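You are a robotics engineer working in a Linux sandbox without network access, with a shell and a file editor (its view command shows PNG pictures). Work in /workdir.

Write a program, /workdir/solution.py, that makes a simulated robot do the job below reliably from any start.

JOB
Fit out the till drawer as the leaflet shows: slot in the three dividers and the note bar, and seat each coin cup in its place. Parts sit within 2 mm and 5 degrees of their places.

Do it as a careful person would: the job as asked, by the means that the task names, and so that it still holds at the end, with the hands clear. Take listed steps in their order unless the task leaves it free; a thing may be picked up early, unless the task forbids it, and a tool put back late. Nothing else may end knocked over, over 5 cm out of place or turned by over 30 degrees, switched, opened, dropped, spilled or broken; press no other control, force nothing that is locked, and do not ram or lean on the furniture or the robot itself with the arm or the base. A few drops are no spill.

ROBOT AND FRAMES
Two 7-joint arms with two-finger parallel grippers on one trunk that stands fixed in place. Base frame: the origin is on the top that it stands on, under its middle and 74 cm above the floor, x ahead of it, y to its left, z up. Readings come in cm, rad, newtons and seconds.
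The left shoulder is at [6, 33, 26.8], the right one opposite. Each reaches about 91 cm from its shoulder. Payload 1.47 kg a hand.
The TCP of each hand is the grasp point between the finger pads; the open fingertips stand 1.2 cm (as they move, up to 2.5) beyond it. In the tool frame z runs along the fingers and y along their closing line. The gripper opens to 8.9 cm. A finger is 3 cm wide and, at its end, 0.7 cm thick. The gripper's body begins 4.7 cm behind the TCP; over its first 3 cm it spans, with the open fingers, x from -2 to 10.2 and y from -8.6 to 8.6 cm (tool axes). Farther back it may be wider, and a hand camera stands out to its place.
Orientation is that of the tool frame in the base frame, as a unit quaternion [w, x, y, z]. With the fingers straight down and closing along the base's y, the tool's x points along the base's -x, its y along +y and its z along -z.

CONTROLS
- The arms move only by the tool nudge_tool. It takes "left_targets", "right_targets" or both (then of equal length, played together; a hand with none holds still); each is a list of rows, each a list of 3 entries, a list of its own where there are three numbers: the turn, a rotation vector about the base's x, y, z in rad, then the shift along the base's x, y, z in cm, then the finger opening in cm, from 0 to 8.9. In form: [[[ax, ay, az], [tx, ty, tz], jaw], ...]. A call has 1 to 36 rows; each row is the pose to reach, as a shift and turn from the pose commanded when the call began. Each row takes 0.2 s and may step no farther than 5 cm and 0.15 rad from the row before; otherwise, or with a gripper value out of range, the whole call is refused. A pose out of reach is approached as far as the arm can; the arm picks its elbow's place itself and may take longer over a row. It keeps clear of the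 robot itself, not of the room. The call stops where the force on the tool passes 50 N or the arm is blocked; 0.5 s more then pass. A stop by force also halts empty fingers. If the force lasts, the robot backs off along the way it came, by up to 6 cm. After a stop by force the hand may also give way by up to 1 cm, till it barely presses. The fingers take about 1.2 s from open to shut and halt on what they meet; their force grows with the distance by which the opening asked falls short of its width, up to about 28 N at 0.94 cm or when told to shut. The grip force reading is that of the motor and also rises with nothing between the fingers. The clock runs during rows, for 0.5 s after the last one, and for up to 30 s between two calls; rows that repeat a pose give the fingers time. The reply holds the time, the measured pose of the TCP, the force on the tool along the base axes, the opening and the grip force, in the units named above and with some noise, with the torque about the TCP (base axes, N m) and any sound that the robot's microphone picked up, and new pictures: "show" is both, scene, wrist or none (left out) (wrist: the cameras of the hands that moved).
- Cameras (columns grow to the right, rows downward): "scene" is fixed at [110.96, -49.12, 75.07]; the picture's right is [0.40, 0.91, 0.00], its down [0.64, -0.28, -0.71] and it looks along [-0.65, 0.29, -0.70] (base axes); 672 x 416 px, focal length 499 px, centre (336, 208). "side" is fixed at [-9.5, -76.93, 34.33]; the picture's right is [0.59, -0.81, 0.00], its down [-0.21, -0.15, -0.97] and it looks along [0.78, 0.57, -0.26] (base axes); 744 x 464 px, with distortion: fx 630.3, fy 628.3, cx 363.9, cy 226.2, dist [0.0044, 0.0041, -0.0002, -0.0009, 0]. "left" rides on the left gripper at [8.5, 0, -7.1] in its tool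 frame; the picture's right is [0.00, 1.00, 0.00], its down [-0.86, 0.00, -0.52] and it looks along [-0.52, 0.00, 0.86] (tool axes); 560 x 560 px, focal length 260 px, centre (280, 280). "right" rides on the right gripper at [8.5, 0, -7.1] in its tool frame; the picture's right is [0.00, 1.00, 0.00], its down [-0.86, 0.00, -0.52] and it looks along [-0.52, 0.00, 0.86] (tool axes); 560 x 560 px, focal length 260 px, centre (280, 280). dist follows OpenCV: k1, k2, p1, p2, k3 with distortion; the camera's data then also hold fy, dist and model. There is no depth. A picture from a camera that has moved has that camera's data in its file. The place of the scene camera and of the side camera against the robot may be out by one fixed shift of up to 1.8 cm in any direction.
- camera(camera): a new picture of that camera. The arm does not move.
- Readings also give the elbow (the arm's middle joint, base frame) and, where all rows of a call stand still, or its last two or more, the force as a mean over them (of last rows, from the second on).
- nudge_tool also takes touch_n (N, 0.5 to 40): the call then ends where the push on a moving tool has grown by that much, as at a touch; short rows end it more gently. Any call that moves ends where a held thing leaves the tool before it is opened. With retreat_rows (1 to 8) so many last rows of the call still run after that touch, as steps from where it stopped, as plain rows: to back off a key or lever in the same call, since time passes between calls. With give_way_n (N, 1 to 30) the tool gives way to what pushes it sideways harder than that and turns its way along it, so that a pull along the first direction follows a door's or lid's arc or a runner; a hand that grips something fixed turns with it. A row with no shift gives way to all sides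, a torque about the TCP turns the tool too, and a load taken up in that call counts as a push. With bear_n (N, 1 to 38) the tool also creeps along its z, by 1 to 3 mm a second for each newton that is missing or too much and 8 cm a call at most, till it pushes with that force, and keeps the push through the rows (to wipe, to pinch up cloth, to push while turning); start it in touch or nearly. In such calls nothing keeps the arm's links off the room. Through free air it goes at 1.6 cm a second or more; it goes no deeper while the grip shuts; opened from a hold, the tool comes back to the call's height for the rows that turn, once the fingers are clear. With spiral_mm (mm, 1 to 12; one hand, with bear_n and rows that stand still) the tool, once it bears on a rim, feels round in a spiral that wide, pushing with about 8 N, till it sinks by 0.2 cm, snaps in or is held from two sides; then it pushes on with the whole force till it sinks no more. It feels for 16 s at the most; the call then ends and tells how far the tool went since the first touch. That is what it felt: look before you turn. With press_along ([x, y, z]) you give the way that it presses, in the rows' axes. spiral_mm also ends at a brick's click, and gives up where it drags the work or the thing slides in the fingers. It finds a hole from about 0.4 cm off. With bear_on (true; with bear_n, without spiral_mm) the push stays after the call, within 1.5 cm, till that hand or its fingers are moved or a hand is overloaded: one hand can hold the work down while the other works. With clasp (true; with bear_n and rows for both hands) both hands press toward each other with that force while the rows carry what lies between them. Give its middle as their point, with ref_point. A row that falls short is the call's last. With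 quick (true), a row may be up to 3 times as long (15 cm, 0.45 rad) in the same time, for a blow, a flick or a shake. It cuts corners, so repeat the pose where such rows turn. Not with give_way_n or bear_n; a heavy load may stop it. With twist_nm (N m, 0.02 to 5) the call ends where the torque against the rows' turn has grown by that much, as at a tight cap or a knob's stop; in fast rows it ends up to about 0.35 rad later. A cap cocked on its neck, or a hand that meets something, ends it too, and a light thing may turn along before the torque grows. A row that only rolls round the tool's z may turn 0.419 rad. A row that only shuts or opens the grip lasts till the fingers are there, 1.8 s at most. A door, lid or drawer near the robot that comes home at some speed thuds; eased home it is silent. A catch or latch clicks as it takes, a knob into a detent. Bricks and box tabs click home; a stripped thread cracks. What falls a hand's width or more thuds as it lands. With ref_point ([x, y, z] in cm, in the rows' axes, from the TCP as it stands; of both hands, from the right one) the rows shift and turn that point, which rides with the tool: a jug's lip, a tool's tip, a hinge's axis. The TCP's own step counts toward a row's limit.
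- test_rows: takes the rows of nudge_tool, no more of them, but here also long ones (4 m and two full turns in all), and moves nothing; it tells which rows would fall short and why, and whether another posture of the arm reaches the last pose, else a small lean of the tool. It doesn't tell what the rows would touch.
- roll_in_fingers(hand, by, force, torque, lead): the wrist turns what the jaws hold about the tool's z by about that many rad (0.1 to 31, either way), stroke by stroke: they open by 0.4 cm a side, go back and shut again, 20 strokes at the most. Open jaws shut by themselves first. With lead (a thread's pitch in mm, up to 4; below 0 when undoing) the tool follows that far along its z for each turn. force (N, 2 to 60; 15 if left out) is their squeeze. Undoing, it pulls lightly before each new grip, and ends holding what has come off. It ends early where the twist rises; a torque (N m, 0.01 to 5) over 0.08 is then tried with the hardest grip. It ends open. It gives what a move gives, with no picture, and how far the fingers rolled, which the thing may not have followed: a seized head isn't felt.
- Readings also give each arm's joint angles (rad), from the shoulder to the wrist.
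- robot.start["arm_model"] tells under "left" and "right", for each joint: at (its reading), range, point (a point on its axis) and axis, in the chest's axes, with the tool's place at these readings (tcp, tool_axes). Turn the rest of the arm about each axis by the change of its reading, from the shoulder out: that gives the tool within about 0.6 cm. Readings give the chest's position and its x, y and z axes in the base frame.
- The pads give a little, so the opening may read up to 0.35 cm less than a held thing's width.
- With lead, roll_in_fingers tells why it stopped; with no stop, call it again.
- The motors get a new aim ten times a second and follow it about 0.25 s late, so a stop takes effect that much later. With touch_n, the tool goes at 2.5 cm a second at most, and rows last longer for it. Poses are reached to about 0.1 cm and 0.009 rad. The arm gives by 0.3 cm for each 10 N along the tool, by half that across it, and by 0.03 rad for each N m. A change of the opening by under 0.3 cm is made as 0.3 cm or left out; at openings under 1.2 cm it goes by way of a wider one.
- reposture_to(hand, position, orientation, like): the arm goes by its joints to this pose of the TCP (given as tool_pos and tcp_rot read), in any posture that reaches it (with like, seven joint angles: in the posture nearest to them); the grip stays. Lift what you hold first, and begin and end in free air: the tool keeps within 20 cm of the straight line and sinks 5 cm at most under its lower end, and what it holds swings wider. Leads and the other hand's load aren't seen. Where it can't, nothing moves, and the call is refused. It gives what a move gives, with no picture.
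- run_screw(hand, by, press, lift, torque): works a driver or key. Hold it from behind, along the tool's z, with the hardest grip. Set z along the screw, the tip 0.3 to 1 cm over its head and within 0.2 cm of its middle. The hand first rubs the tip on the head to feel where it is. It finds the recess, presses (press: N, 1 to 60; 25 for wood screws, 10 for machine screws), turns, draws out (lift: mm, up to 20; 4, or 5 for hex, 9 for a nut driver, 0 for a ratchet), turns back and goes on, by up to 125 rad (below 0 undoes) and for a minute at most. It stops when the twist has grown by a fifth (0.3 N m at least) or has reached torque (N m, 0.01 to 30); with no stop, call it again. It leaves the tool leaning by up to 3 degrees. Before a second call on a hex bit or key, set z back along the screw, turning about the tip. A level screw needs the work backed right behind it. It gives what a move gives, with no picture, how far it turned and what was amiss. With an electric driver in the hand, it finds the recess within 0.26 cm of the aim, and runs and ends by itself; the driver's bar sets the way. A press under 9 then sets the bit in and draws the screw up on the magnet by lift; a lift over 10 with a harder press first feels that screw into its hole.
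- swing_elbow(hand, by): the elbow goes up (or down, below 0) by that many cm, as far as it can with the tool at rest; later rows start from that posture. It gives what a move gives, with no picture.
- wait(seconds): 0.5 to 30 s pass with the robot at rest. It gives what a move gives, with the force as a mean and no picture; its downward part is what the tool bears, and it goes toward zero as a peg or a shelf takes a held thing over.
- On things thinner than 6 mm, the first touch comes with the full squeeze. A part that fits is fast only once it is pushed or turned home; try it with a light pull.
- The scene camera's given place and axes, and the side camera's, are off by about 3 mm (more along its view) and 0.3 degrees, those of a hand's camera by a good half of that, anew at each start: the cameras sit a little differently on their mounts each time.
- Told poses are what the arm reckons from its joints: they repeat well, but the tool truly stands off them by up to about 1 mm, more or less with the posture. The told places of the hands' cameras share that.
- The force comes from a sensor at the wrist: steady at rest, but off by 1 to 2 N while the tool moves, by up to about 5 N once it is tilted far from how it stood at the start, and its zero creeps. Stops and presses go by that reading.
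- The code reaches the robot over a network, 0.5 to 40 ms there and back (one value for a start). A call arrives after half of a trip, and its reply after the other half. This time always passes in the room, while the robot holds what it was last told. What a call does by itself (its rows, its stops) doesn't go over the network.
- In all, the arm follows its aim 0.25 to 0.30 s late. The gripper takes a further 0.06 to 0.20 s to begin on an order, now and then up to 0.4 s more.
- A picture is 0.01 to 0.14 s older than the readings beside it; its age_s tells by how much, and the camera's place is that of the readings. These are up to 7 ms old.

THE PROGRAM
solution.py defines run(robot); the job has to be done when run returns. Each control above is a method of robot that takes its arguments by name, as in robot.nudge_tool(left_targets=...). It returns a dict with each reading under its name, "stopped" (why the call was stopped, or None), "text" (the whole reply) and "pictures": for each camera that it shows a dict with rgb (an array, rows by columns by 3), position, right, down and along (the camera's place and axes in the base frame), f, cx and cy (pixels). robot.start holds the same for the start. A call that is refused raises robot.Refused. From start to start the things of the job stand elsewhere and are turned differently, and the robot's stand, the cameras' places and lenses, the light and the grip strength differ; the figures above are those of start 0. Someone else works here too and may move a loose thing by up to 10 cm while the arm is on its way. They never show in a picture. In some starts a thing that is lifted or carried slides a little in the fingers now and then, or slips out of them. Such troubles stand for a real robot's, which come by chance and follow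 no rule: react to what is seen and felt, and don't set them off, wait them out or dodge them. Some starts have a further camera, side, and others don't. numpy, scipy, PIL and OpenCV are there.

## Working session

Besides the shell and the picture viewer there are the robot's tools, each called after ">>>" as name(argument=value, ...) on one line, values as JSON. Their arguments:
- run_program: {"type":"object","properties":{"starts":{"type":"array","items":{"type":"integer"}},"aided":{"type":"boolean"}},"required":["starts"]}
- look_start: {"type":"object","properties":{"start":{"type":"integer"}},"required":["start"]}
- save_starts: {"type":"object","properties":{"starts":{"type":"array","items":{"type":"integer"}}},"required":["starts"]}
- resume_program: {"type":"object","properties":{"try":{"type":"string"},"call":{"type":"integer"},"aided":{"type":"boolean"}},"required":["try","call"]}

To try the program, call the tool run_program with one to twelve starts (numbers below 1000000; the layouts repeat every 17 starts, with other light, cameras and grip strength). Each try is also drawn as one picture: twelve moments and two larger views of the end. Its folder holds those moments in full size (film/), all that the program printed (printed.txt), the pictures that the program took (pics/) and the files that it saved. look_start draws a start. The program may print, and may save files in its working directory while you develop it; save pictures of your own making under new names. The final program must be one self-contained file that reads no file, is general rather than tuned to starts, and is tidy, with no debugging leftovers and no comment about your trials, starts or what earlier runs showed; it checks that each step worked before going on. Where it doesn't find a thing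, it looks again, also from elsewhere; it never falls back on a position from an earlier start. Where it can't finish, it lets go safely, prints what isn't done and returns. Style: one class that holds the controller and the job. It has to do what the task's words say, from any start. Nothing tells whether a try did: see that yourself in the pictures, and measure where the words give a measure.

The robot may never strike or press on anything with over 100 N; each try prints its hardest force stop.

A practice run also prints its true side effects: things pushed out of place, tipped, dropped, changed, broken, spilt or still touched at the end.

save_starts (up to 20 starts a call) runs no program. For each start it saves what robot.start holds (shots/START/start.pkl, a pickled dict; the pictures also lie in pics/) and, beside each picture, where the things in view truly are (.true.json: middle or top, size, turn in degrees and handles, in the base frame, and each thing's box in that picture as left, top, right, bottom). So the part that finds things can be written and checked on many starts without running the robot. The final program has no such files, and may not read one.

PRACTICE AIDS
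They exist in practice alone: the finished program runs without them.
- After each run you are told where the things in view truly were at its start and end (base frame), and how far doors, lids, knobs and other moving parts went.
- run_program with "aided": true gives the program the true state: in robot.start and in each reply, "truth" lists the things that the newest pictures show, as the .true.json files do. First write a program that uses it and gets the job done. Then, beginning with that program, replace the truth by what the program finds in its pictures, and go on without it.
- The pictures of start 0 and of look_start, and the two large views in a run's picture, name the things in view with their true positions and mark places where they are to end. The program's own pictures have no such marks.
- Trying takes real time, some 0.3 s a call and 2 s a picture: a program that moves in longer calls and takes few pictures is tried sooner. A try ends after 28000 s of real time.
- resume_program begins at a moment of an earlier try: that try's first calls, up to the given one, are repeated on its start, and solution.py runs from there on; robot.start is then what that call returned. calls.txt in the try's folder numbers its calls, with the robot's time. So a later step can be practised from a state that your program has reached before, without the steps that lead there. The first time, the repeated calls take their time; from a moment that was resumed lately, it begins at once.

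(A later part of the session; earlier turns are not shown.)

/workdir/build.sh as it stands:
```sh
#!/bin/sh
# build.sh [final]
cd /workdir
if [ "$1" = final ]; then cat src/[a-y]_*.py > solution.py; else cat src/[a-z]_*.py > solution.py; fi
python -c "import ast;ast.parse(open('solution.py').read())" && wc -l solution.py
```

```bash
cd /workdir; cat src/e_job.py
```

```text
    # ---- looking

    def look(self, hand="right", slack=0.04):
        picture = self.robot.camera(camera=hand)["pictures"][hand]
        hands = [(self.tool(h), gripper_boxes(self.width(h))[:-1 if h == hand else None]) for h in self.shoulder]
        return make_view(picture, self.mount[hand], hands, slack)

    def known(self):
        return [thing for thing in (self.drawer, *self.parts) if thing.known]

    def look_at(self, target, yaw, distance=22):
        """A view of the target along the heading yaw, with the hand tilted as far as the reach asks for."""
        upright = viewing_pose(target + distance * (UP - 0.33 * direction(yaw)), yaw)
        axis = direction(heading(target - self.shoulder["right"]) - np.pi / 2)
        tilt = min(np.arange(-3, 8) / 10,
                   key=lambda tilt: abs(tilt) + self.awkwardness(turned(upright, target, tilt * axis)))
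        self.travel(turned(upright, target, tilt * axis))
        return self.look()

    def views_of(self, spot):
        """Two crossing views of a spot on the table. They are kept till something is found changed."""
        if spot not in self.lookout_views:
            yaws = sorted((np.pi / 2, np.pi), key=lambda yaw: abs(wrap(yaw - self.yaw(self.tool()))))
            self.lookout_views[spot] = [self.look_at(np.array([*spot, 4.0]), yaw) for yaw in yaws]
        return self.lookout_views[spot]

    def lookouts(self, thing):
        """The spots to look at: nearest first to where the thing was last seen, if it ever was."""
        if thing.pose[:3, 3].any():
            return sorted(LOOKOUTS, key=lambda spot: np.linalg.norm(middle_of(thing)[:2] - spot))
        first = LOOKOUTS[1 if thing.shape is DRAWER else 2 if thing.shape is CUP else 0]
        return sorted(LOOKOUTS, key=lambda spot: spot != first)

    def set_drawer(self, pose):
        self.drawer.pose, self.drawer.known = pose, True
        for part in self.parts:
            if part.seat is not None:
                part.pose = pose @ part.seat

    def match_drawer(self, view, poses):
        """Take the drawer to be where it fits the view best, starting from the poses, if it fits well."""
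        best = (0.0, None)
        before = self.drawer.pose, self.drawer.known
        for pose in poses:
            self.set_drawer(make_pose((*pose[:2, 3], 0), heading(pose[:3, 0]) * UP))
            match = best_match([view], self.drawer, self.known(), [self.drawer.pose], level_moves(0.7, 0.03),
                               (0.3, 0.3, 0.2, 0.003, 0.003, 0.03))
            best = max(best, match, key=lambda match: match[0])
        self.set_drawer(best[1] if best[0] > 0.72 else before[0])
        self.drawer.known = before[1] or best[0] > 0.72
        return best[0] > 0.72

    def find_drawer(self):
        """Look for the drawer from one spot after another, then check it from right above it."""
        for spot in self.lookouts(self.drawer):
            target = np.array([*spot, RIM_Z])
            for _ in range(2):
                view = self.look_at(target, np.pi, 27)
                found = outline_matches(view, DRAWER, np.eye(4), target, 20, [], 2)
                poses = [pose @ make_pose(turn=quarter * np.pi / 2 * UP) for pose in found for quarter in range(4)]
                if self.match_drawer(view, poses) and np.linalg.norm(middle_of(self.drawer)[:2] - target[:2]) < 7:
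                    return view
                target = found[0][:3, 3] + RIM_Z * UP
                if np.linalg.norm(target[:2] - spot) > 16:
                    break
        raise RuntimeError("the drawer is nowhere to be seen")

    def calibrate(self):
        """Find the drawer, and by views of it from three sides how the camera sits and tints."""
        views = [self.find_drawer()]
        views += [self.look_at(middle_of(self.drawer), yaw, 25) for yaw in (1.5 * np.pi, 0.5 * np.pi)]
        self.set_drawer(make_pose((*self.drawer.pose[:2, 3], 0), heading(self.drawer.pose[:3, 0]) * UP))
        if min(register(view, self.drawer, []) for view in views) < 0.7:
            raise RuntimeError("the drawer did not keep still")
        fit(views, [(self.drawer, (1, 1, 0.02, 0.001, 0.001, 0.1))], calibrate=True)
        floor = transform(self.drawer.pose, list(product(range(-6, 7), range(-6, 7), [FLOOR_Z])))
        tint = np.median(sample(views[0].rgb, project(views[0], floor)[None])[0], axis=0)
        self.mount["right"].gain = BIRCH_TINT * tint[1] / tint

    def search(self, part, spot):
        """The agreement and pose of the best match for a loose part near the spot."""
        views, known = self.views_of(spot), self.known()
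        if part.shape is not CUP:
            part.ground = RACK_TOP + 0.1
            poses = [pose for view, rest in product(views, part.rests)
                     for pose in outline_matches(view, part.shape, rest, spot, 14, known, 6)]
            if part.shape is NOTE_DIVIDER:
                poses += [turned(pose, pose[:3, 3], np.pi * UP) for pose in poses]
            return best_match(views, part, known, poses, level_moves(0.6, 0.02), (0.5, 0.5, 0.1, 0.02, 0.005, 0.05))
        options = level_moves(0.5, 0.1), (0.3, 0.3, 0.2, 0.05, 0.05, 0.05)
        score, pose = best_match(views, part, known, patch_matches(views, part.colour, part.rests)[:6], *options)
        if score == 0:
            return score, pose
        poses = [rest @ make_pose(-CUP.middle, heading(pose[:3, 0]) * UP) for rest in part.rests]
        poses = [moved(p, (transform(pose, CUP_RIM * UP) - transform(p, CUP_RIM * UP)) * (1, 1, 0)) for p in poses]
        return best_match(views, part, known, [pose, *poses], *options)

    def find(self, part):
        """Look for a loose part from one spot after another, and closer at a doubtful match."""
        for spot in self.lookouts(part)[:3]:
            score, pose = self.search(part, spot)
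            if 0.55 < score < 0.86:
                score, pose = self.search(part, tuple(transform(pose, part.shape.middle)[:2].round()))
            if score > 0.8:
                part.pose, part.known = pose, True
                return
        raise RuntimeError(f"the {part.name} is nowhere to be seen")

    def confirm(self, part):
        """Refine a loose part's pose in a new view, and make sure that it is still there."""
        tilt = 0.015 if part.shape is CUP else 0.004
        views = [self.look(slack=1e-3)]
        score, pose = track(views, part, self.known(), level_moves(0.6, 0.05), (0.2, 0.2, 0.08, 0.015, tilt, 0.03))
        if score < 0.6:
            raise RuntimeError(f"the {part.name} is not where it was")
        part.pose = pose
        return views

    def refit_held(self, views, hand="right"):
        """Fit the held part anew, and look farther for it where it has slid in the fingers."""
        hold, tool, others = self.held[hand], self.tool(hand), self.known()
        part, pad = hold.part, transform(tool, (0, 0, PAD_IN_TOOL))
        slides = np.array([(*tool[:3, 0] * 0.6, 0, 0, 0), (*tool[:3, 2] * 0.6, 0, 0, 0), (0, 0, 0, *tool[:3, 1] * 0.07)])
        part.pose = tool @ hold.first_grip
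        score, pose = track(views, part, others, slides, FIRM_GRIP)
        if score < 0.65:
            starts = [moved(turned(part.pose, pad, pitch * tool[:3, 1]), -sag * UP)
                      for pitch, sag in product(np.arange(-4, 5) * 0.13, (0, 1, 2))]
            slid = best_match(views, part, others, starts, slides, np.multiply(FIRM_GRIP, (3, 1, 3, 1, 5, 1)))
            score, pose = slid if slid[0] > score + 0.15 else (score, pose)
        if apart(part.shape, pose, part.pose) > 0.3:
            hold.first_grip = gripped(inverse(tool) @ pose, hold.grasp)
        part.pose, hold.grip = pose, inverse(tool) @ pose
        return score

    def measure_held(self, part, helped):
        """Fit the held part and the drawer below it in the same pictures, so that the arm's errors drop out."""
        views = [self.look(slack=1e-3)]
        score, pose = track(views, self.drawer, self.known(), level_moves(0.7, 0.03), (0.2, 0.2, 0.1, 0.002, 0.002, 0.01))
        if score < 0.55:
            raise RuntimeError("the drawer is not where it was")
        self.set_drawer(pose)
        if helped:
            views.append(self.look("left", slack=0.3))
            if register(views[1], self.drawer, self.known()) < 0.6:
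                views.pop()
        if self.refit_held(views) < 0.45:
            raise RuntimeError(f"the {part.name} can't be made out in the fingers")
        fit(views, [(part, FIRM_GRIP), (self.drawer, (0.2, 0.2, 0.1, 0.002, 0.002, 0.01))], self.known())
        self.set_drawer(self.drawer.pose)
        self.held["right"].grip = inverse(self.tool()) @ part.pose
        return views

    def free_spots(self):
        """Spots on the table, within easy reach, where the pictures show room to set a cup down."""
        dots = cKDTree(np.concatenate([transform(thing.pose, thing.shape.dots)[:, :2] for thing in self.known()]))
        spots = []
        for lookout in sorted(LOOKOUTS, key=lambda spot: -dots.query(spot)[0]):
            spots += [(rough, spot) for rough, spot in plain_spots(self.views_of(lookout)[1], lookout, self.known())
                      if np.all((spot[:2] > (15, -34)) & (spot[:2] < (66, 3)))]
            if spots and min(rough for rough, _ in spots) < 15:
                return [spot for rough, spot in spots if rough < 15][:6]
        raise RuntimeError("there is no room to set a part down")

    # ---- taking and placing

    def free_places(self, part):
        taken = [middle_of(other) for other in self.parts if other.seat is not None and other is not part]
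        return [place for place in part.places
                if all(np.linalg.norm(transform(self.drawer.pose @ place, part.shape.middle) - middle) > 1
                       for middle in taken)]

    def strain(self, tool):
        """How unwelcome a pose of the right hand is, near the table; infinite where it is out of the question."""
        if lean_of(tool) > 0.9:
            return np.inf
        worst = max(self.awkwardness(pose) for pose in (tool, backed(tool, 5)))
        return 2 * lean_of(tool) + 3 * worst ** 2 + self.overhang(tool) if worst < 1 else np.inf

    def plan(self, part, grasps, goals):
        """The easiest grasp and goal, by its index, with which the hand can take the part and set it there."""
        others = [thing for thing in self.known() if thing is not part]
        takes = [(grasp.cost + self.strain(part.pose @ grasp.tool), grasp) for grasp in grasps]
        takes = ((cost, grasp) for cost, grasp in sorted(takes, key=lambda take: take[0]) if np.isfinite(cost) and all(
            hand_clears(backed(part.pose @ grasp.tool, back), grasp.opening, [part, *others], floor_under(part) + 0.1)
            for back in (0, 1.5, 3)))
        options = [(cost + self.strain(goal @ grasp.tool), index, grasp)
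                   for cost, grasp in islice(takes, 120) for index, goal in enumerate(goals)]
        options = ((index, grasp) for cost, index, grasp in sorted(options, key=lambda option: option[0])
                   if np.isfinite(cost) and all(hand_clears(moved(goals[index] @ grasp.tool, rise * UP),
                                                            grasp.width + 1.2, others, 0.1) for rise in (0, 1.5, 3)))
        for index, grasp in islice(options, 15):
            take, put = part.pose @ grasp.tool, goals[index] @ grasp.tool
            load = transform(inverse(grasp.tool), part.shape.corners)
            if self.reachable(backed(take, 7), take, *self.route(take, put, load)):
                return grasp, index
        return None

    def take(self, part, grasp):
        """Go to the part, look at it on the way and between the fingers, grip it and lift it clear."""
        self.jaw["right"] = grasp.opening
        self.travel(backed(part.pose @ grasp.tool, 7))
        self.lookout_views = {}
        self.confirm(part)
        self.move(backed(part.pose @ grasp.tool, 6))
        try:
            if self.feel_to(part.pose @ grasp.tool, 6) > 0.4:
                raise RuntimeError(f"the fingers met something on the way to the {part.name}")
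            self.confirm(part)
            self.set_jaw(0)
            if abs(self.width() - grasp.width) > 0.12 + 0.05 * grasp.width:
                raise RuntimeError(f"the fingers missed the {part.name}")
        except RuntimeError:
            self.set_jaw(grasp.opening)
            self.move(backed(self.aim["right"], 6), step=1)
            raise
        grip = gripped(inverse(self.tool()) @ part.pose, grasp)
        self.held["right"] = SimpleNamespace(part=part, grasp=grasp, width=self.width(), grip=grip, first_grip=grip)
        part.ground, part.seat = 0.0, None
        self.move(moved(self.aim["right"], 2 * UP), step=0.5)

    def line_up(self, part, place, helped):
        """Bring the held part just above its place, as closely as the pictures tell."""
        above = make_pose((RIM_Z + 0.4 - place[2, 3]) * UP) @ place
        for _ in range(4):
            self.measure_held(part, helped)
            goal = self.drawer.pose @ above @ inverse(self.held["right"].grip)
            shift, turn = difference(goal, self.aim["right"])
            self.feel_to(goal, 6, step=0.5)
            if np.linalg.norm(shift) < 0.15 and np.linalg.norm(turn) < 0.012:
                return

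    def lower(self, part, place, helped):
        """Lower the lined-up part by feel. Tells whether it got home."""
        depth = offset(part.pose, self.drawer.pose @ place)[2]
        for force, most in ((6, 1.3), (6, 6), (10, 6), (14, 6)):
            self.feel_to(moved(self.aim["right"], -min(depth + 0.4, most) * UP), force)
            self.measure_held(part, helped)
            before, error = depth, offset(part.pose, self.drawer.pose @ place)
            depth = error[2]
            if depth < 0.15:
                return True
            if depth > before - 0.15 or abs(error[4]) * part.shape.high[0] > 0.3:
                break
        return False

    def insert(self, part, place):
        start = moved(self.drawer.pose @ place, (CARRY_Z - place[2, 3]) * UP)
        self.travel(start @ inverse(self.held["right"].grip))
        helped = part.shape is not CUP and self.bring_left()
        for _ in range(4):
            self.line_up(part, place, helped)
            if self.lower(part, place, helped):
                break
            self.move(moved(self.aim["right"], (RIM_Z + 1 - part.pose[2, 3]) * UP), step=0.5)
        else:
            raise RuntimeError(f"the {part.name} would not go in")
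        self.let_go()
        part.seat = place
        self.set_drawer(self.drawer.pose)
        if helped:
            self.park_left()

    def set_down(self, part, goal):
        """Lower the held part onto the table at the goal and let go of it."""
        self.travel(moved(goal, 5 * UP) @ inverse(self.held["right"].grip))
        self.refit_held([self.look(slack=1e-3)])
        self.feel_to(moved(goal, -0.4 * UP) @ inverse(self.held["right"].grip), 6)
        self.let_go()

    def let_go(self):
        hold = self.held.pop("right")
        self.set_jaw(hold.width + 1.2)
        self.move(moved(self.aim["right"], 4 * UP), step=1)
        self.lookout_views = {}

    def bring_nearer(self, part):
        """Carry a cup whose tab the hand can't get at to a free spot."""
        spot = self.free_spots()[0]
        self.untwist()
        tilts = [make_pose()] + [make_pose(turn=0.3 * direction(yaw)) for yaw in np.arange(4) * np.pi / 2]
        for rests in (tilts[:1], tilts[1:]):
            goals = [grounded(CUP, make_pose(spot, yaw * UP) @ rest) for rest in rests for yaw in np.arange(8) * np.pi / 4]
            plan = self.plan(part, cup_grasps(), goals)
            if plan:
                break
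        if plan is None:
            raise RuntimeError(f"the hand can't get at the {part.name}")
        self.take(part, plan[0])
        self.set_down(part, goals[plan[1]])

    # ---- the job

    def next_step(self):
        """Seat one of the parts that the leaflet asks for next, or get one within reach."""
        loose = [part for part in self.parts if part.seat is None]
        due = [part for part in loose if part.shape is loose[0].shape]
        for part in loose:
            if not part.known and (part.shape is CUP) == (due[0].shape is CUP):
                self.find(part)
        self.untwist()
        for part in due:
            places = self.free_places(part)
            plan = self.plan(part, seating_grasps(part.shape), [self.drawer.pose @ place for place in places])
            if plan:
                self.take(part, plan[0])
                self.insert(part, places[plan[1]])
                return
        if due[0].shape is not CUP:
            raise RuntimeError(f"the hand can't get at the {due[0].name}")
        self.bring_nearer(due[0])

    def recover(self):
        """After a trouble: lift the hand, forget where the loose things were, and see to a held part."""
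        self.lookout_views = {}
        self.rise(15)
        self.park_left()
        self.untwist()
        for part in self.parts:
            if part.seat is None and not any(part is hold.part for hold in self.held.values()):
                part.known = False
        self.find_drawer()
        if self.held:
            hold = self.held["right"]
            self.insert(hold.part, min(self.free_places(hold.part), key=lambda place: self.awkwardness(
                self.drawer.pose @ place @ inverse(hold.grip))))

    def run(self):
        self.rise(35, "left")
        self.jaw["right"] = 0
        self.rise(30)
        self.park_left()
        self.untwist()
        self.calibrate()
        troubles, troubled = 0, False
        while troubles < 3 and any(part.seat is None for part in self.parts):
            try:
                self.recover() if troubled else self.next_step()
                troubled = False
            except RuntimeError as trouble:
                print(trouble)
                troubles, troubled = troubles + 1, True
        self.untwist()
        self.look_at(middle_of(self.drawer), np.pi)


def run(robot):
    TillFitter(robot).run()
```

```bash
cd /workdir; ./build.sh; cat rs.sh; cat dd.py; cat dc.py
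```

```text
1251 solution.py
#!/bin/sh
# rs.sh RUN DUMP : solution.py = sources + dev hook + state of that dump; the test body (def test(f)) comes on stdin
cd /workdir
cat src/[a-z]_*.py > solution.py
python - "$1" "$2" <<'PY' >> solution.py
import pickle,sys
d=pickle.load(open(f'runs/{sys.argv[1]}/d{int(sys.argv[2]):03d}.pkl','rb'))
print("TH =", [(n,p.tolist(),g,k) for n,p,g,k in d[2]])
print("MOUNT =", d[1][0].mount.pose.tolist(), ",", d[1][0].mount.gain.tolist())
PY
cat >> solution.py <<'PY'
def _run(robot):
    robot.start.setdefault('arm_model', {h:{'point':[[6,y,0]]} for h,y in (('left',33),('right',-33))})
    f = TillFitter(robot)
    f.mount['right'].pose, f.mount['right'].gain = np.array(MOUNT[0]), np.array(MOUNT[1])
    for t,(n,p,g,k) in zip((f.drawer,*f.parts),TH): t.pose,t.ground,t.known=np.array(p),g,k
    for t in f.parts:
        for pl in t.places:
            if t.known and apart(t.shape, t.pose, f.drawer.pose@pl) < .01: t.seat = pl
    f.jaw = {h: (0 if robot.start[h+'_grip_force']>8 else robot.start[h+'_width']) for h in f.jaw}
    test(f)
def hold(f, part):
    grip = inverse(f.tool()) @ part.pose
    g = min(seating_grasps(part.shape)+cup_grasps()*(part.shape is CUP), key=lambda g: apart(part.shape, inverse(g.tool), grip))
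    f.held['right'] = SimpleNamespace(part=part, grasp=g, width=f.width(), grip=gripped(grip, g), first_grip=gripped(grip, g)); part.ground = 0
def snapshot(f, name, cam='scene'):
    cv2.imwrite(name+'.jpg', np.asarray(f.robot.camera(camera=cam)['pictures'][cam]['rgb'])[:,:,::-1])
PY
cat >> solution.py
python -c "import ast;ast.parse(open('solution.py').read())"
# dd.py run n [n..]: overlay of dumped views
import sys; exec(open('t4.py').read())
def loaddump(run,n):
    tag,vs,th=pickle.load(open(f'runs/{run}/d{int(n):03d}.pkl','rb'))
    for v in vs: v.rgb=cv2.imdecode(v.rgb,1).astype(np.float32)
    parts={p.name:p for p in make_parts()+[make_part('drawer',DRAWER,[],[])]}
    for name,pose,g,k in th: p=parts[name]; p.pose,p.ground,p.known=pose,g,k
    return tag,vs,parts
if __name__=='__main__':
    ims=[]; sc=float(sys.argv[2])
    for n in sys.argv[3:]:
        tag,vs,parts=loaddump(sys.argv[1],n); kn=[p for p in parts.values() if p.known or p.name==tag]
        ims+=[cv2.resize(draw(v,kn)[:860],None,fx=sc/2,fy=sc/2,interpolation=cv2.INTER_AREA) for v in vs]
    c=min(len(ims),int(1700/ims[0].shape[1]))
    while len(ims)%c: ims.append(ims[0]*0)
    cv2.imwrite('v/b.jpg',np.vstack([np.hstack(ims[i:i+c]) for i in range(0,len(ims),c)]),[1,92])
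# dc.py run n.. : crops round the tagged part at a fixed window
exec(open('dd.py').read().split("if __name__")[0])
ims=[]; c=None
for n in sys.argv[2:]:
    tag,vs,parts=loaddump(sys.argv[1],n); kn=[p for p in parts.values() if p.known]
    im=draw(vs[0],kn,2.5)
    if c is None: c=(project(vs[0],middle_of(parts[tag]))*2.5).astype(int)
    ims.append(im[max(c[1]-220,0):,max(c[0]-240,0):][:440,:480])
while len(ims)%3: ims.append(ims[0]*0)
cv2.imwrite('v/b.jpg',np.vstack([np.hstack(ims[i:i+3]) for i in range(0,len(ims),3)]),[1,92])
```

>>> run_program(starts=[0,1,11,12,15,25])

```text
start 0: the program ran to its end; ended at 322 s after 209 calls; force stops 0; side effects: none; picture: runs/017_start0/film.png
truly, at the start (base frame, cm): till drawer middle [54.9, -18.0, 2.8], turned -1.0 degrees; walnut coin divider middle [27.0, -21.8, 2.9], turned 96.0 degrees; birch note divider middle [22.7, -22.2, 2.9], turned 96.0 degrees; birch note divider middle [31.3, -21.3, 2.9], turned -84.0 degrees; walnut note bar middle [35.7, -20.8, 3.5], turned 96.0 degrees; red coin cup middle [82.4, -12.1, 3.6], turned -40.0 degrees; yellow coin cup middle [75.1, -31.6, 3.6], turned 71.0 degrees; blue coin cup middle [77.8, -21.0, 3.6], turned 1.0 degrees; till drawer leaflet middle [55.3, 13.0, 13.3], turned -3.0 degrees; divider parts board middle [29.2, -21.5, 1.3], turned 6.0 degrees
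truly, at the end (base frame, cm): till drawer middle [54.9, -18.1, 2.8], turned -1.0 degrees; walnut coin divider middle [54.9, -22.3, 2.9], turned -1.0 degrees; birch note divider middle [58.8, -17.2, 2.9], turned 89.0 degrees; birch note divider middle [51.0, -17.1, 2.9], turned 89.0 degrees; walnut note bar middle [54.9, -13.1, 5.2], turned 179.0 degrees; red coin cup middle [47.1, -25.3, 3.0], turned 179.0 degrees; yellow coin cup middle [54.9, -25.4, 3.0], turned -1.0 degrees; blue coin cup middle [62.7, -25.4, 3.0], turned -1.0 degrees; coin cup board middle [77.8, -21.0, 0.6], turned 1.0 degrees; divider parts board middle [29.2, -21.5, 1.3], turned 6.0 degrees; till drawer leaflet middle [55.3, 13.0, 13.3], turned -3.0 degrees

start 1: the program ran to its end; ended at 334 s after 209 calls; force stops 0; side effects: none; picture: runs/017_start1/film.png
truly, at the start (base frame, cm): till drawer middle [54.5, -15.0, 2.8], turned 0.0 degrees; walnut coin divider middle [27.0, -23.1, 2.9], turned 98.0 degrees; birch note divider middle [22.8, -23.7, 2.9], turned 98.0 degrees; birch note divider middle [31.3, -22.5, 2.9], turned -82.0 degrees; walnut note bar middle [35.7, -21.9, 3.5], turned 98.0 degrees; red coin cup middle [79.1, -9.2, 3.6], turned -167.0 degrees; yellow coin cup middle [77.1, -37.3, 3.1], turned 9.0 degrees; blue coin cup middle [73.3, -22.5, 3.6], turned -21.0 degrees; till drawer leaflet middle [59.0, 14.1, 13.3], turned -10.0 degrees; divider parts board middle [29.2, -22.8, 1.3], turned 8.0 degrees
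truly, at the end (base frame, cm): till drawer middle [54.5, -14.9, 2.8], turned 0.0 degrees; walnut coin divider middle [54.5, -19.1, 2.9], turned 0.0 degrees; birch note divider middle [58.4, -13.9, 2.9], turned 90.0 degrees; birch note divider middle [50.6, -13.9, 2.9], turned 90.0 degrees; walnut note bar middle [54.4, -9.9, 5.2], turned -180.0 degrees; red coin cup middle [46.8, -22.2, 3.0], turned -180.0 degrees; yellow coin cup middle [54.6, -22.2, 3.0], turned -180.0 degrees; blue coin cup middle [62.3, -22.2, 3.0], turned 0.0 degrees; coin cup board middle [76.6, -22.1, 0.6], turned 6.0 degrees; till drawer leaflet middle [59.0, 14.1, 13.3], turned -10.0 degrees; divider parts board middle [29.2, -22.8, 1.3], turned 8.0 degrees; counter door blank middle [36.5, -5.8, -20.1], turned 0.0 degrees; cabinet bottom panel middle [72.5, -5.8, -20.1], turned 0.0 degrees

start 11: the program ran to its end; ended at 439 s after 267 calls; force stops 0; side effects: none; picture: runs/017_start11/film.png
truly, at the start (base frame, cm): till drawer middle [52.9, -17.4, 2.8], turned 1.0 degrees; walnut coin divider middle [26.4, -21.9, 2.9], turned 93.0 degrees; birch note divider middle [22.1, -22.1, 2.9], turned 93.0 degrees; birch note divider middle [30.7, -21.7, 2.9], turned -87.0 degrees; walnut note bar middle [35.1, -21.5, 3.5], turned 93.0 degrees; red coin cup middle [82.8, -10.9, 3.3], turned -15.0 degrees; yellow coin cup middle [70.0, -30.7, 3.3], turned 179.0 degrees; blue coin cup middle [76.4, -20.0, 3.6], turned 3.0 degrees; till drawer leaflet middle [45.2, 14.3, 13.3], turned 4.0 degrees; divider parts board middle [28.6, -21.8, 1.3], turned 3.0 degrees; coin cup board middle [76.4, -20.0, 0.6], turned 3.0 degrees
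truly, at the end (base frame, cm): till drawer middle [52.9, -17.4, 2.8], turned 1.0 degrees; walnut coin divider middle [53.0, -21.6, 2.9], turned -179.0 degrees; birch note divider middle [49.0, -16.5, 2.9], turned 91.0 degrees; birch note divider middle [56.8, -16.3, 2.9], turned 91.0 degrees; walnut note bar middle [52.8, -12.4, 5.2], turned -179.0 degrees; red coin cup middle [82.8, -10.9, 3.3], turned -15.0 degrees; yellow coin cup middle [53.1, -24.7, 3.0], turned -179.0 degrees; blue coin cup middle [76.4, -20.0, 3.6], turned 3.0 degrees; divider parts board middle [28.5, -21.8, 1.3], turned 3.0 degrees; coin cup board middle [76.4, -20.0, 0.6], turned 3.0 degrees; till drawer leaflet middle [45.2, 14.3, 13.3], turned 4.0 degrees
the note bar is nowhere to be seen
there is no room to set a part down
there is no room to set a part down

start 12: the program ran to its end; ended at 344 s after 217 calls; force stops 0; side effects: none; picture: runs/017_start12/film.png
truly, at the start (base frame, cm): till drawer middle [54.8, -14.5, 2.8], turned -177.0 degrees; walnut coin divider middle [26.3, -22.5, 2.9], turned 85.0 degrees; birch note divider middle [22.0, -22.2, 2.9], turned 85.0 degrees; birch note divider middle [30.6, -22.9, 2.9], turned -95.0 degrees; walnut note bar middle [35.0, -23.2, 3.5], turned 85.0 degrees; red coin cup middle [82.8, -14.5, 3.6], turned -164.0 degrees; yellow coin cup middle [75.5, -35.8, 3.6], turned 128.0 degrees; blue coin cup middle [74.3, -24.8, 3.6], turned -66.0 degrees; coin cup board middle [77.6, -22.7, 0.6], turned 0.0 degrees; till drawer leaflet middle [51.5, 13.8, 13.3], turned -7.0 degrees; divider parts board middle [28.5, -22.7, 1.3], turned -5.0 degrees
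truly, at the end (base frame, cm): till drawer middle [54.7, -14.5, 2.8], turned -177.0 degrees; walnut coin divider middle [54.5, -10.4, 2.9], turned -177.0 degrees; birch note divider middle [50.9, -15.8, 2.9], turned -87.0 degrees; birch note divider middle [58.7, -15.3, 2.9], turned -87.0 degrees; walnut note bar middle [55.1, -19.5, 5.2], turned -177.0 degrees; red coin cup middle [62.1, -6.8, 3.0], turned 3.0 degrees; yellow coin cup middle [54.4, -7.2, 3.0], turned -177.0 degrees; blue coin cup middle [46.6, -7.7, 3.0], turned 3.0 degrees; till drawer leaflet middle [51.5, 13.8, 13.3], turned -7.0 degrees; coin cup board middle [77.6, -22.7, 0.6], turned 0.0 degrees; divider parts board middle [28.4, -22.7, 1.3], turned -5.0 degrees

start 15: the program ran to its end; ended at 417 s after 273 calls; force stops 0; side effects: none; picture: runs/017_start15/film.png
truly, at the start (base frame, cm): till drawer middle [53.1, -18.9, 2.8], turned -91.0 degrees; walnut coin divider middle [25.8, -24.7, 2.9], turned 92.0 degrees; birch note divider middle [21.5, -24.8, 2.9], turned 92.0 degrees; birch note divider middle [30.1, -24.5, 2.9], turned -88.0 degrees; walnut note bar middle [34.5, -24.3, 3.5], turned 92.0 degrees; red coin cup middle [82.7, -8.2, 3.2], turned -25.0 degrees; yellow coin cup middle [76.9, -34.1, 3.6], turned 119.0 degrees; blue coin cup middle [73.8, -23.5, 3.6], turned 81.0 degrees; till drawer leaflet middle [53.4, 14.6, 13.3], turned -13.0 degrees; coin cup board middle [77.4, -22.8, 0.6], turned 3.0 degrees; divider parts board middle [28.0, -24.6, 1.3], turned 2.0 degrees
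truly, at the end (base frame, cm): till drawer middle [53.1, -18.9, 2.8], turned -91.0 degrees; walnut coin divider middle [49.0, -18.8, 2.9], turned 89.0 degrees; birch note divider middle [54.2, -15.0, 2.9], turned -1.0 degrees; birch note divider middle [54.1, -22.8, 2.9], turned -1.0 degrees; walnut note bar middle [58.1, -19.0, 5.2], turned -91.0 degrees; red coin cup middle [32.0, -0.4, 2.4], turned 1.0 degrees; yellow coin cup middle [45.9, -18.8, 3.0], turned 89.0 degrees; blue coin cup middle [45.8, -26.6, 3.0], turned 89.0 degrees; divider parts board middle [27.8, -24.6, 1.3], turned 2.0 degrees; coin cup board middle [77.4, -22.8, 0.6], turned 3.0 degrees; till drawer leaflet middle [53.4, 14.6, 13.3], turned -13.0 degrees; counter door blank middle [36.5, -5.8, -20.1], turned 0.0 degrees; cabinet bottom panel middle [72.5, -5.8, -20.1], turned 0.0 degrees
the blue cup slipped out of the fingers
the blue cup slipped out of the fingers
the red cup is not where it was

start 25: the program ran to its end; ended at 293 s after 224 calls; force stops 0; side effects: none; picture: runs/017_start25/film.png
truly, at the start (base frame, cm): till drawer middle [50.5, -16.9, 2.8], turned 1.0 degrees; walnut coin divider middle [21.3, -22.8, 2.9], turned 89.0 degrees; birch note divider middle [17.0, -22.8, 2.9], turned 89.0 degrees; birch note divider middle [25.6, -22.9, 2.9], turned -91.0 degrees; walnut note bar middle [30.0, -22.9, 3.5], turned 89.0 degrees; red coin cup middle [73.7, -15.3, 3.6], turned -8.0 degrees; yellow coin cup middle [67.1, -36.1, 3.6], turned 0.0 degrees; blue coin cup middle [72.6, -27.4, 3.6], turned -177.0 degrees; coin cup board middle [72.4, -24.2, 0.6], turned -8.0 degrees; till drawer leaflet middle [38.6, 16.3, 13.3], turned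 -3.0 degrees; divider parts board middle [23.5, -22.8, 1.3], turned -1.0 degrees
truly, at the end (base frame, cm): till drawer middle [50.5, -16.9, 2.8], turned 1.0 degrees; walnut coin divider middle [50.6, -21.0, 2.9], turned -179.0 degrees; birch note divider middle [54.4, -15.7, 2.9], turned 91.0 degrees; birch note divider middle [46.6, -15.9, 2.9], turned 91.0 degrees; walnut note bar middle [50.4, -11.9, 5.2], turned -179.0 degrees; red coin cup middle [42.9, -24.3, 3.0], turned 1.0 degrees; yellow coin cup middle [50.7, -24.2, 3.0], turned 1.0 degrees; blue coin cup middle [58.5, -24.0, 3.0], turned -179.0 degrees; till drawer leaflet middle [38.6, 16.3, 13.3], turned -3.0 degrees; coin cup board middle [72.4, -24.2, 0.6], turned -8.0 degrees; divider parts board middle [23.4, -22.8, 1.3], turned -1.0 degrees
```

```bash
cd /workdir; for s in 11 15; do echo == $s; grep -E '!!|plain|free_spots|search|plan:' runs/017_start$s/dev.txt | cut -c1-230; done
```

```text
== 11
[32] search: coin divider (28, -21) 0.90 [ 26.35 -21.83   2.77] [ 1.3 -0.1 92.5]
[32] search: first note divider (28, -21) 0.95 [ 22.08 -21.98   2.74] [ 0.3  0.  92.5]
[32] search: second note divider (28, -21) 0.94 [ 30.69 -21.6    2.8 ] [ -0.1   0.1 -87.5]
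[32] search: note bar (28, -21) 0.86 [ 35.11 -21.36   3.49] [-0.6  0.1 92.5] d1
[49] search: note bar (35, -21) 0.75 [ 35.07 -21.38   3.51] [ 0.7 -0.  92.4] d2
[58] search: note bar (53, -19) 0.85 [ 34.95 -21.47   3.36] [ 2.  -0.1 92.4] d3
[58] search: note bar (35, -21) 0.75 [ 35.07 -21.38   3.51] [ 0.7 -0.  92.4] d4
[72] search: note bar (77, -22) 0.42 [56.99  1.59  3.46] [-0.9 -0.   4.5] d5
[72] !! find: the note bar is nowhere to be seen | None w 0.0 [ 72.62 -21.46  18.38] [0.412, 0.546, -0.3, 1.545, 0.215, 0.777, 1.616] d6
[91] search: coin divider (28, -21) 0.91 [ 26.34 -21.84   2.73] [ 1.3 -0.  92.5]
[91] search: first note divider (28, -21) 0.93 [ 22.08 -22.01   2.75] [ 0.3  0.  92.5]
[91] search: second note divider (28, -21) 0.93 [ 30.7  -21.63   2.8 ] [  0.   -0.  -87.5]
[91] search: note bar (28, -21) 0.86 [ 35.13 -21.47   3.43] [-0.6  0.2 92.5] d7
[105] search: note bar (35, -21) 0.78 [ 35.09 -21.39   3.62] [ 0.7  0.1 92.4] d8
[114] search: note bar (53, -19) 0.87 [ 34.95 -21.46   3.36] [ 1.9 -0.1 92.4]
[114] plan: coin divider tool [0.2 0.  4.5] z [-0.2   0.   -0.98] w 0.6 goal 1
[150] plan: first note divider tool [0.5 0.  4.4] z [-0.38  0.   -0.92] w 0.6 goal 0
[181] plan: second note divider tool [-0.   0.   4.2] z [ 0.  0. -1.] w 0.6 goal 0
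[220] plan: note bar tool [-0.   0.   2.2] z [ 0.  0. -1.] w 1.2 goal 1
[256] search: red cup (77, -22) 0.95 [ 82.84 -10.82   3.23] [13.7  3.4 76. ]
[256] search: yellow cup (77, -22) 0.94 [ 70.07 -30.71   3.31] [-15.8  -0.9  89.5]
[256] search: blue cup (77, -22) 0.97 [ 76.41 -19.98   3.62] [ 0.3 -0.6 92.9]
[256] plan: red cup None
[256] plan: yellow cup tool [-0.   0.   4.7] z [ 0.  0. -1.] w 0.5 goal 0
[290] plan: red cup None
[290] plan: blue cup None
plain (20, -9) [(33.2, [30.0, -3.0]), (34.4, [32.0, -3.0]), (38.2, [16.0, -5.0])]
plain (28, -21) [(33.2, [16.0, -7.0]), (33.2, [18.0, -7.0]), (34.8, [20.0, -7.0])]
plain (84, -31) [(3.4, [98.0, -31.0]), (3.4, [96.0, -31.0]), (3.4, [94.0, -31.0])]
plain (65, -31) [(41.3, [71.0, -33.0])]
plain (40, -31) [(44.4, [26.0, -25.0]), (45.7, [28.0, -23.0]), (45.7, [26.0, -21.0])]
plain (53, -19) []
plain (40, -9) [(33.4, [28.0, -3.0]), (33.4, [26.0, -3.0]), (36.5, [30.0, -3.0])]
plain (84, -10) [(3.6, [96.0, -16.0]), (3.6, [98.0, -14.0]), (4.4, [94.0, -20.0])]
plain (77, -22) [(3.7, [91.0, -22.0]), (3.7, [91.0, -24.0]), (3.7, [91.0, -26.0])]
plain (65, -9) [(10.7, [71.0, 1.0])]
[356] !! free_spots: there is no room to set a part down | None w 1.68 [63.74 -8.98 19.  ] [-0.183, 0.74, 0.871, 1.342, -0.56, 1.311, 0.693] d40
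[373] search: red cup (84, -10) 0.90 [ 82.78 -10.87   3.25] [13.7  3.6 76.3]
[380] search: blue cup (77, -22) 0.98 [ 76.39 -19.98   3.6 ] [ 0.4 -0.7 93. ]
[380] plan: red cup None
[380] plan: blue cup None
plain (20, -9) [(33.6, [30.0, -3.0]), (34.0, [32.0, -3.0]), (36.8, [16.0, -5.0])]
plain (28, -21) [(33.5, [20.0, -7.0]), (33.5, [16.0, -7.0]), (33.5, [18.0, -7.0])]
plain (84, -31) [(3.8, [98.0, -31.0]), (3.8, [96.0, -31.0]), (3.8, [94.0, -31.0])]
plain (65, -31) [(40.5, [71.0, -33.0])]
plain (40, -31) [(44.3, [26.0, -25.0]), (46.5, [28.0, -23.0]), (46.5, [26.0, -21.0])]
plain (53, -19) []
plain (40, -9) [(33.4, [28.0, -3.0]), (33.4, [26.0, -3.0]), (35.5, [30.0, -3.0])]
plain (84, -10) [(3.1, [96.0, -16.0]), (3.9, [98.0, -16.0]), (3.9, [98.0, -14.0])]
plain (77, -22) [(33.1, [75.0, -32.0]), (33.1, [73.0, -32.0]), (34.3, [79.0, -32.0])]
plain (65, -9) [(11.0, [71.0, 1.0]), (11.0, [73.0, 1.0]), (40.4, [73.0, -1.0])]
[434] !! free_spots: there is no room to set a part down | None w 1.68 [63.79 -9.   19.01] [-0.091, 0.679, 0.709, 1.349, -0.442, 1.271, 0.639] d41
== 15
[34] search: coin divider (28, -21) 0.91 [ 25.73 -24.62   2.78] [ 1.2 -0.2 92.1]
[34] search: first note divider (28, -21) 0.92 [ 21.44 -24.76   2.72] [ 0.4 -0.1 92.1]
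[34] search: second note divider (28, -21) 0.92 [ 30.03 -24.46   2.7 ] [ -0.4  -0.1 -87.9]
[34] search: note bar (28, -21) 0.88 [ 34.48 -24.92   3.49] [-0.8  0.  92.1]
[34] plan: coin divider tool [0.5 0.  4.4] z [-0.38  0.   -0.92] w 0.6 goal 1
[95] plan: first note divider tool [1.5 0.  4.4] z [-0.29  0.   -0.96] w 0.6 goal 0
[134] plan: second note divider tool [-0.   0.   4.2] z [ 0.  0. -1.] w 0.6 goal 0
[168] plan: note bar tool [-0.   0.   2.2] z [ 0.  0. -1.] w 1.2 goal 0
[218] search: red cup (77, -22) 0.86 [82.73 -8.23  3.3 ] [ 0.  20.9 65.4] d34
[226] search: red cup (83, -8) 0.91 [82.81 -8.09  3.2 ] [-0.3 19.2 65. ]
[226] search: yellow cup (77, -22) 0.94 [ 76.83 -33.99   3.61] [ 0.4  0.1 28.8]
[226] search: blue cup (77, -22) 0.97 [ 73.82 -23.45   3.58] [ -0.1   0.4 170.5]
[226] plan: red cup None
[226] plan: yellow cup tool [-0.2  0.   4.7] z [ 0.2   0.   -0.98] w 0.5 goal 0
[257] plan: red cup None
[257] plan: blue cup tool [0.1 0.  4.7] z [-0.1  0.  -1. ] w 0.5 goal 1
[270] !! nudge: the blue cup slipped out of the fingers | stopped in row 6 (right hand): the held thing left the tool; the commanded pose is now the measured one w 0.0 [ 65.09 -24.42  14.16] [0.082, 0.44, 0.082, 1.737, -0.079, 0.8
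[285] search: red cup (84, -10) 0.91 [82.78 -8.12  3.3 ] [ 0.2 21.5 65.1]
[292] search: blue cup (65, -31) 0.93 [ 72.62 -23.65   3.64] [-0.1  0.  -9.5]
[292] plan: red cup None
[292] plan: blue cup tool [-0.1  0.   4.7] z [ 0.1  0.  -1. ] w 0.5 goal 0
[305] !! nudge: the blue cup slipped out of the fingers | stopped in row 5 (right hand): the held thing left the tool; the commanded pose is now the measured one w 0.0 [ 63.28 -24.61  14.22] [0.195, 0.38, -0.047, 1.824, -0.009, 0.
[320] search: red cup (84, -10) 0.90 [82.77 -8.13  3.32] [ 0.3 21.4 65.1]
[327] search: blue cup (65, -31) 0.90 [ 69.19 -23.05   3.06] [   0.    14.3 -178.6]
[327] plan: red cup None
[327] plan: blue cup tool [-0.2  0.   4.7] z [ 0.2   0.   -0.98] w 0.5 goal 1
[354] plan: red cup None
plain (20, -9) [(4.6, [32.0, -1.0]), (4.6, [34.0, -1.0]), (6.1, [30.0, -3.0])]
[362] free_spots: [[32.0, -1.0], [34.0, -1.0], [30.0, -3.0], [32.0, 1.0], [34.0, 1.0], [34.0, -3.0]]
[366] plan: red cup None
[366] plan: red cup tool [-2.6  0.   2.4] z [ 0.92  0.   -0.38] w 7.0 goal 10
[400] plan: red cup tool [-0.5  0.   4.6] z [ 0.38  0.   -0.92] w 0.5 goal 0
[410] !! confirm: the red cup is not where it was | None w 1.9 [32.1  -0.56  4.95] [0.541, 0.124, 0.325, 2.532, 0.141, 0.396, -0.86] d57
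```

```bash
cd /workdir; tail -22 runs/017_start15/dev.txt | cut -c1-220; python dd.py 017_start15 1 57; cp v/b.jpg v/c.jpg; ls runs/017_start11/ runs/017_start11/pics | tail -30
```

```text
[351] feel_to: short 0.47 F [-0.4, -0.1, 0.2] T [-0.03, 0.06, 0.01] w 0.48 stopped in row 13 (rig
[351] measure_held: d53 off [-0.94  0.04  0.93] [ 3.5 -3.1  5.6] ag 0.86 0.83 grip [ 0.85 -0.02  4.64]
[354] plan: red cup None
[358] travel: [19. -9. 19.] [ 0.6 -0.7  0.4  2.7  0.3  1.1  0.8] roll 1.1
[362] travel: [20. -8. 19.] [ 0.2 -0.8  0.7  2.7  0.6  1.2  2.1] roll 2.6
plain (20, -9) [(4.6, [32.0, -1.0]), (4.6, [34.0, -1.0]), (6.1, [30.0, -3.0])]
[362] free_spots: [[32.0, -1.0], [34.0, -1.0], [30.0, -3.0], [32.0, 1.0], [34.0, 1.0], [34.0, -3.0]]
[366] plan: red cup None
[366] plan: red cup tool [-2.6  0.   2.4] z [ 0.92  0.   -0.38] w 7.0 goal 10
[374] travel: [ 80. -15.   9.] [-0.1  1.   0.3  1.2  0.7  0.7 -1.6] roll -0.9
[374] confirm: red cup [82.76 -8.23  3.27] [ 0.2 21.6 65.2] 0.82 d54
[379] feel_to: short 0.05 F [-0.7, -0.6, -0.2] T [0.06, -0.09, -0.04] w 8.81 
[379] confirm: red cup [82.82 -8.15  3.23] [ 0.2 20.9 65.3] 0.96 d55
[388] travel: [32. -3.  9.] [-0.2 -0.1  0.8  2.7  1.7  0.7 -2.5] roll -0.7
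[392] feel_to: short 0.34 F [-0.3, -0.4, 0.3] T [0.0, -0.03, -0.05] w 7.07 stopped in row 15 (rig
[400] plan: red cup tool [-0.5  0.   4.6] z [ 0.38  0.   -0.92] w 0.5 goal 0
[405] travel: [32. -1. 12.] [ 0.5 -0.1  0.3  2.5  0.1  0.7 -0.8] roll -0.7
[405] confirm: red cup [32.08 -0.65  2.73] [ 0.3 14.7 91.3] 0.61 d56
[410] feel_to: short 0.04 F [-0.5, -0.3, 0.1] T [0.02, -0.08, -0.02] w 1.9 
[410] !! confirm: the red cup is not where it was | None w 1.9 [32.1  -0.56  4.95] [0.541, 0.124, 0.325, 2.532, 0.141, 0.396, -0.86] d57
[417] travel: [ 52. -19.  18.] [ 0.2  0.1  0.1  2.1 -0.   1.   0.3] roll 0.3
real 635 cpu 53
271_right.json
271_right.png
273_right.json
273_right.png
275_right.json
275_right.png
278_right.json
278_right.png
280_right.json
280_right.png
282_right.json
282_right.png
284_right.json
284_right.png
286_right.json
286_right.png
288_right.json
288_right.png
290_right.json
290_right.png
292_right.json
292_right.png
295_right.json
295_right.png
297_right.json
297_right.png
299_right.json
299_right.png
303_right.json
303_right.png
```

View /workdir/v/c.jpg

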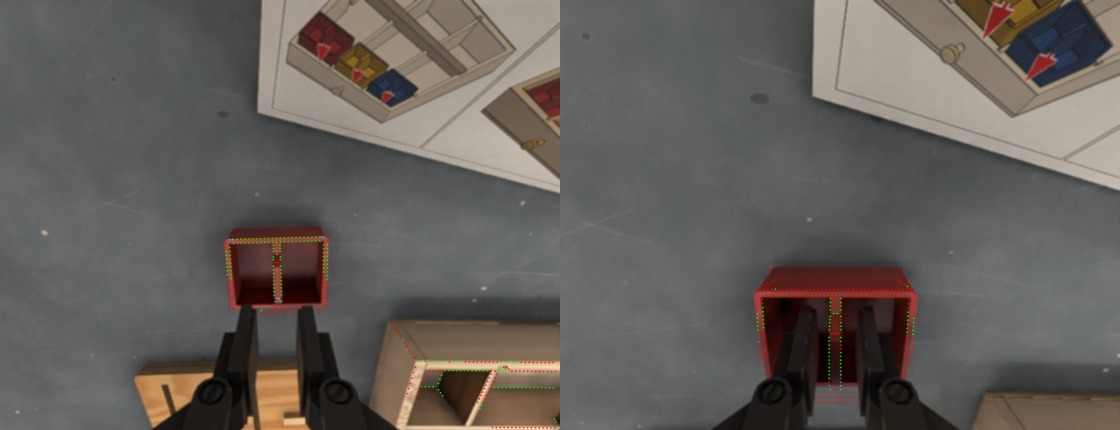

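View /workdir/runs/017_start11/film.png

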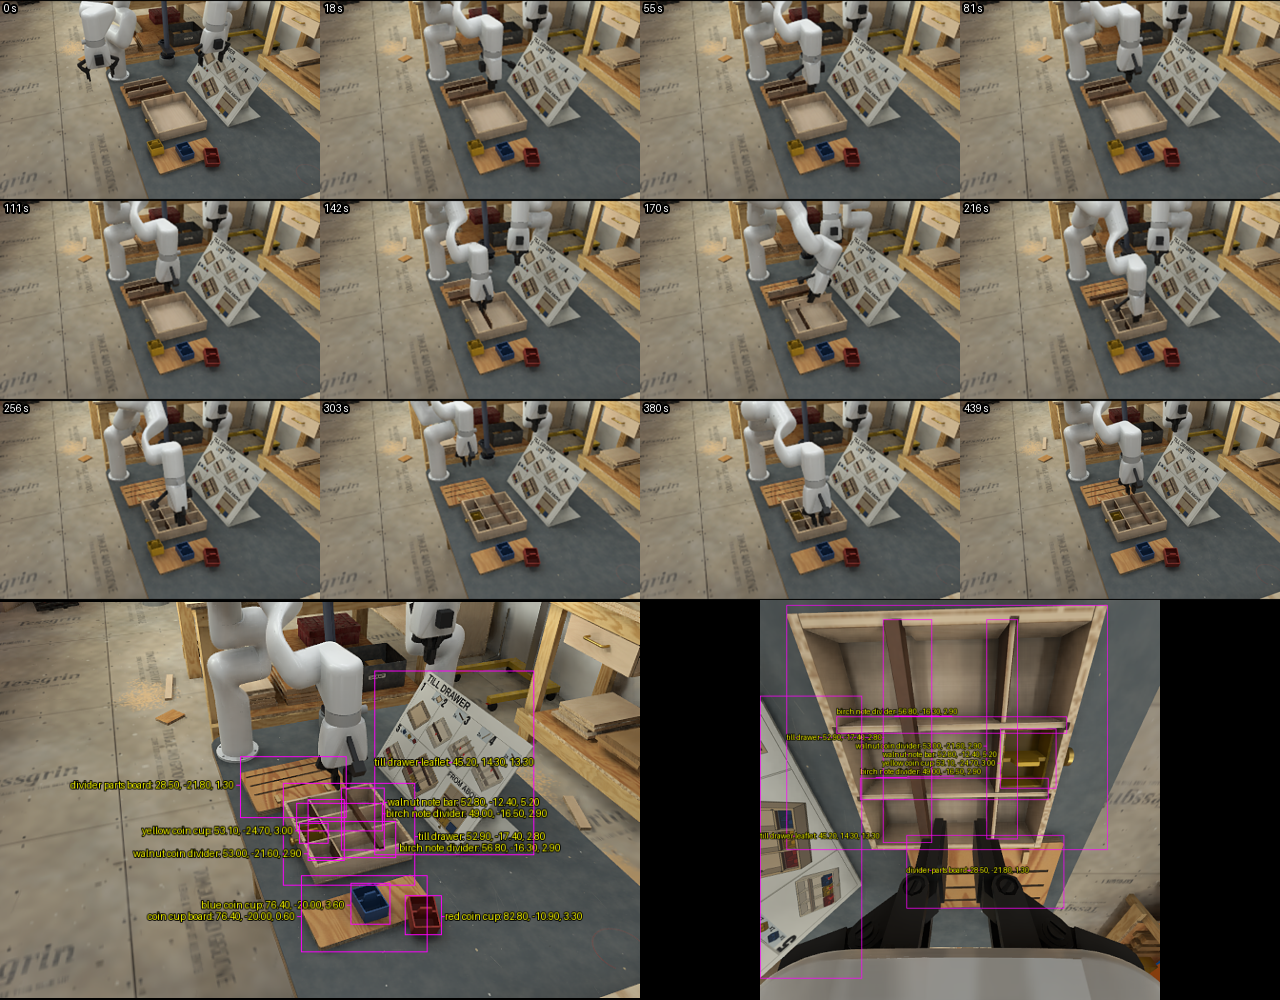

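```bash
cd /workdir; cat t7.py; cat t4.py; grep -n "camera" runs/017_start11/calls.txt | tail -24 | head -8; ls runs/017_start11/pics | head -100 | grep png | tr '\n' ' '
```

```text
# offline: plain spots in the survey views
exec(open('t4.py').read())
ims=[]
for s in STARTS:
    V,d,col=calibrated(s)
    v=V[4]
    sp=[x for x in plain_spots(v,(30,-10),[d]) if -34<x[1][1]<2 and x[1][0]>22]
    print(s,[(round(r,1),p[:2].tolist()) for r,p in sp[:3]], len(sp), round(sp[-1][0],1) if sp else None)
    im=v.rgb[:,:,::-1].clip(0,255).astype(np.uint8).copy()
    for r,p in sp[:8]: cv2.circle(im,np.int32(project(v,p)).tolist(),4,(0,0,255),-1)
    ims.append(cv2.resize(im,None,fx=.7,fy=.7))
cv2.imwrite('v/b.jpg',np.vstack([np.hstack(ims[i:i+4]) for i in (0,4,8)]))
exec(open('src/a_geometry.py').read()+open('src/b_vision.py').read()+open('src/c_search.py').read())
import pickle,time,json,glob,sys
np.set_printoptions(precision=2,suppress=True,linewidth=170)
NS=SimpleNamespace
def load(s):
    V=pickle.load(open(f'runs/004_start{s}/log.pkl','rb'))
    for v in V: v.rgb=v.rgb.astype(np.float32)
    return V
def truth(s):
    T={}
    for f in glob.glob(f'shots/{s}/pics/*.true.json'):
        d=json.load(open(f))
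        for t in (d['things'] if isinstance(d,dict) and 'things' in d else d):
            T[t['name'],str(t.get('middle',t.get('centre')))]=t
    return list(T.values())
def show(t): return f"{transform(t.pose,t.shape.middle)} {Rotation.from_matrix(t.pose[:3,:3]).as_euler('xyz',True).round(1)}"
def draw(v,things,s=2):
    im=cv2.resize(v.rgb[:,:,::-1].clip(0,255).astype(np.uint8),None,fx=s,fy=s,interpolation=cv2.INTER_CUBIC)
    for t in things:
        P=edge_points(v,t,[o for o in things if o is not t])
        if not len(P.local): continue
        m,c=edge_misses(v,P,1.5)
        for p,mm,cr in zip(P.pixels,m,P.crowded):
            cv2.circle(im,tuple((((p+.5)*s-.5)*16).astype(int).tolist()),16,(255,200,0) if cr else (0,255,0) if abs(mm)<.9 else (0,0,255),-1,cv2.LINE_AA,4)
    return im
STARTS=(1,2,3,5,7,10,11,12,14,15,16,25)
def calibrated(s):
    V=load(s); D=pickle.load(open('drawers.pkl','rb'))[s]
    d=NS(shape=DRAWER,pose=D[0],ground=0); V[0].mount.pose=D[1]
    lev=make_pose((*d.pose[:2,3],0),heading(d.pose[:3,0])*UP); d.pose=lev
    for w in V[:3]: register(w,d,[])
    fit(V[:3],[(d,[1,1,.02,.001,.001,.1])],calibrate=True)
    pts=transform(d.pose,[(x,y,.6) for x in range(-6,7,2) for y in range(-6,7,2)])
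    col=np.median(sample(V[0].rgb,project(V[0],pts)[None])[0],0)
    return V,d,col
215:215 352.6 s camera
217:217 356.4 s camera
223:223 363.1 s camera
225:225 368.1 s camera
227:227 372.8 s camera
229:229 375.6 s camera
231:231 379.8 s camera
233:233 385.2 s camera
000_left.png 000_right.png 000_scene.png 000_side.png 009_right.png 012_right.png 016_right.png 018_right.png 021_right.png 024_right.png 026_right.png 029_right.png 031_right.png 034_right.png 036_right.png 042_right.png 045_right.png 047_right.png 050_right.png 052_right.png 055_right.png 057_right.png 061_right.png 065_right.png 072_right.png 073_left.png 075_right.png 076_left.png 080_right.png 081_left.png 083_right.png 084_left.png 091_right.png 095_right.png 101_right.png 102_left.png 105_right.png 106_left.png 109_right.png 110_left.png 112_right.png 113_left.png 122_right.png 125_right.png 133_right.png 134_left.png 136_right.png 137_left.png 140_right.png 141_left.png 
```

```bash
cd /workdir/runs/017_start11; awk '$2>288 && $2<312' calls.txt | cut -c1-60; ls pics | grep -E '^(19|20)[0-9].*png' | tr '\n' ' '
```

```text
177 290.3 s reposture_to
178 293.6 s nudge_tool
179 293.6 s camera
180 297.3 s nudge_tool
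181 297.3 s camera
182 299.5 s nudge_tool
183 299.5 s camera
184 303.2 s nudge_tool
185 303.2 s camera
186 307.4 s nudge_tool
187 307.4 s camera
188 311.9 s nudge_tool
189 311.9 s camera
192_right.png 194_right.png 196_right.png 199_right.png 201_right.png 208_right.png 
```

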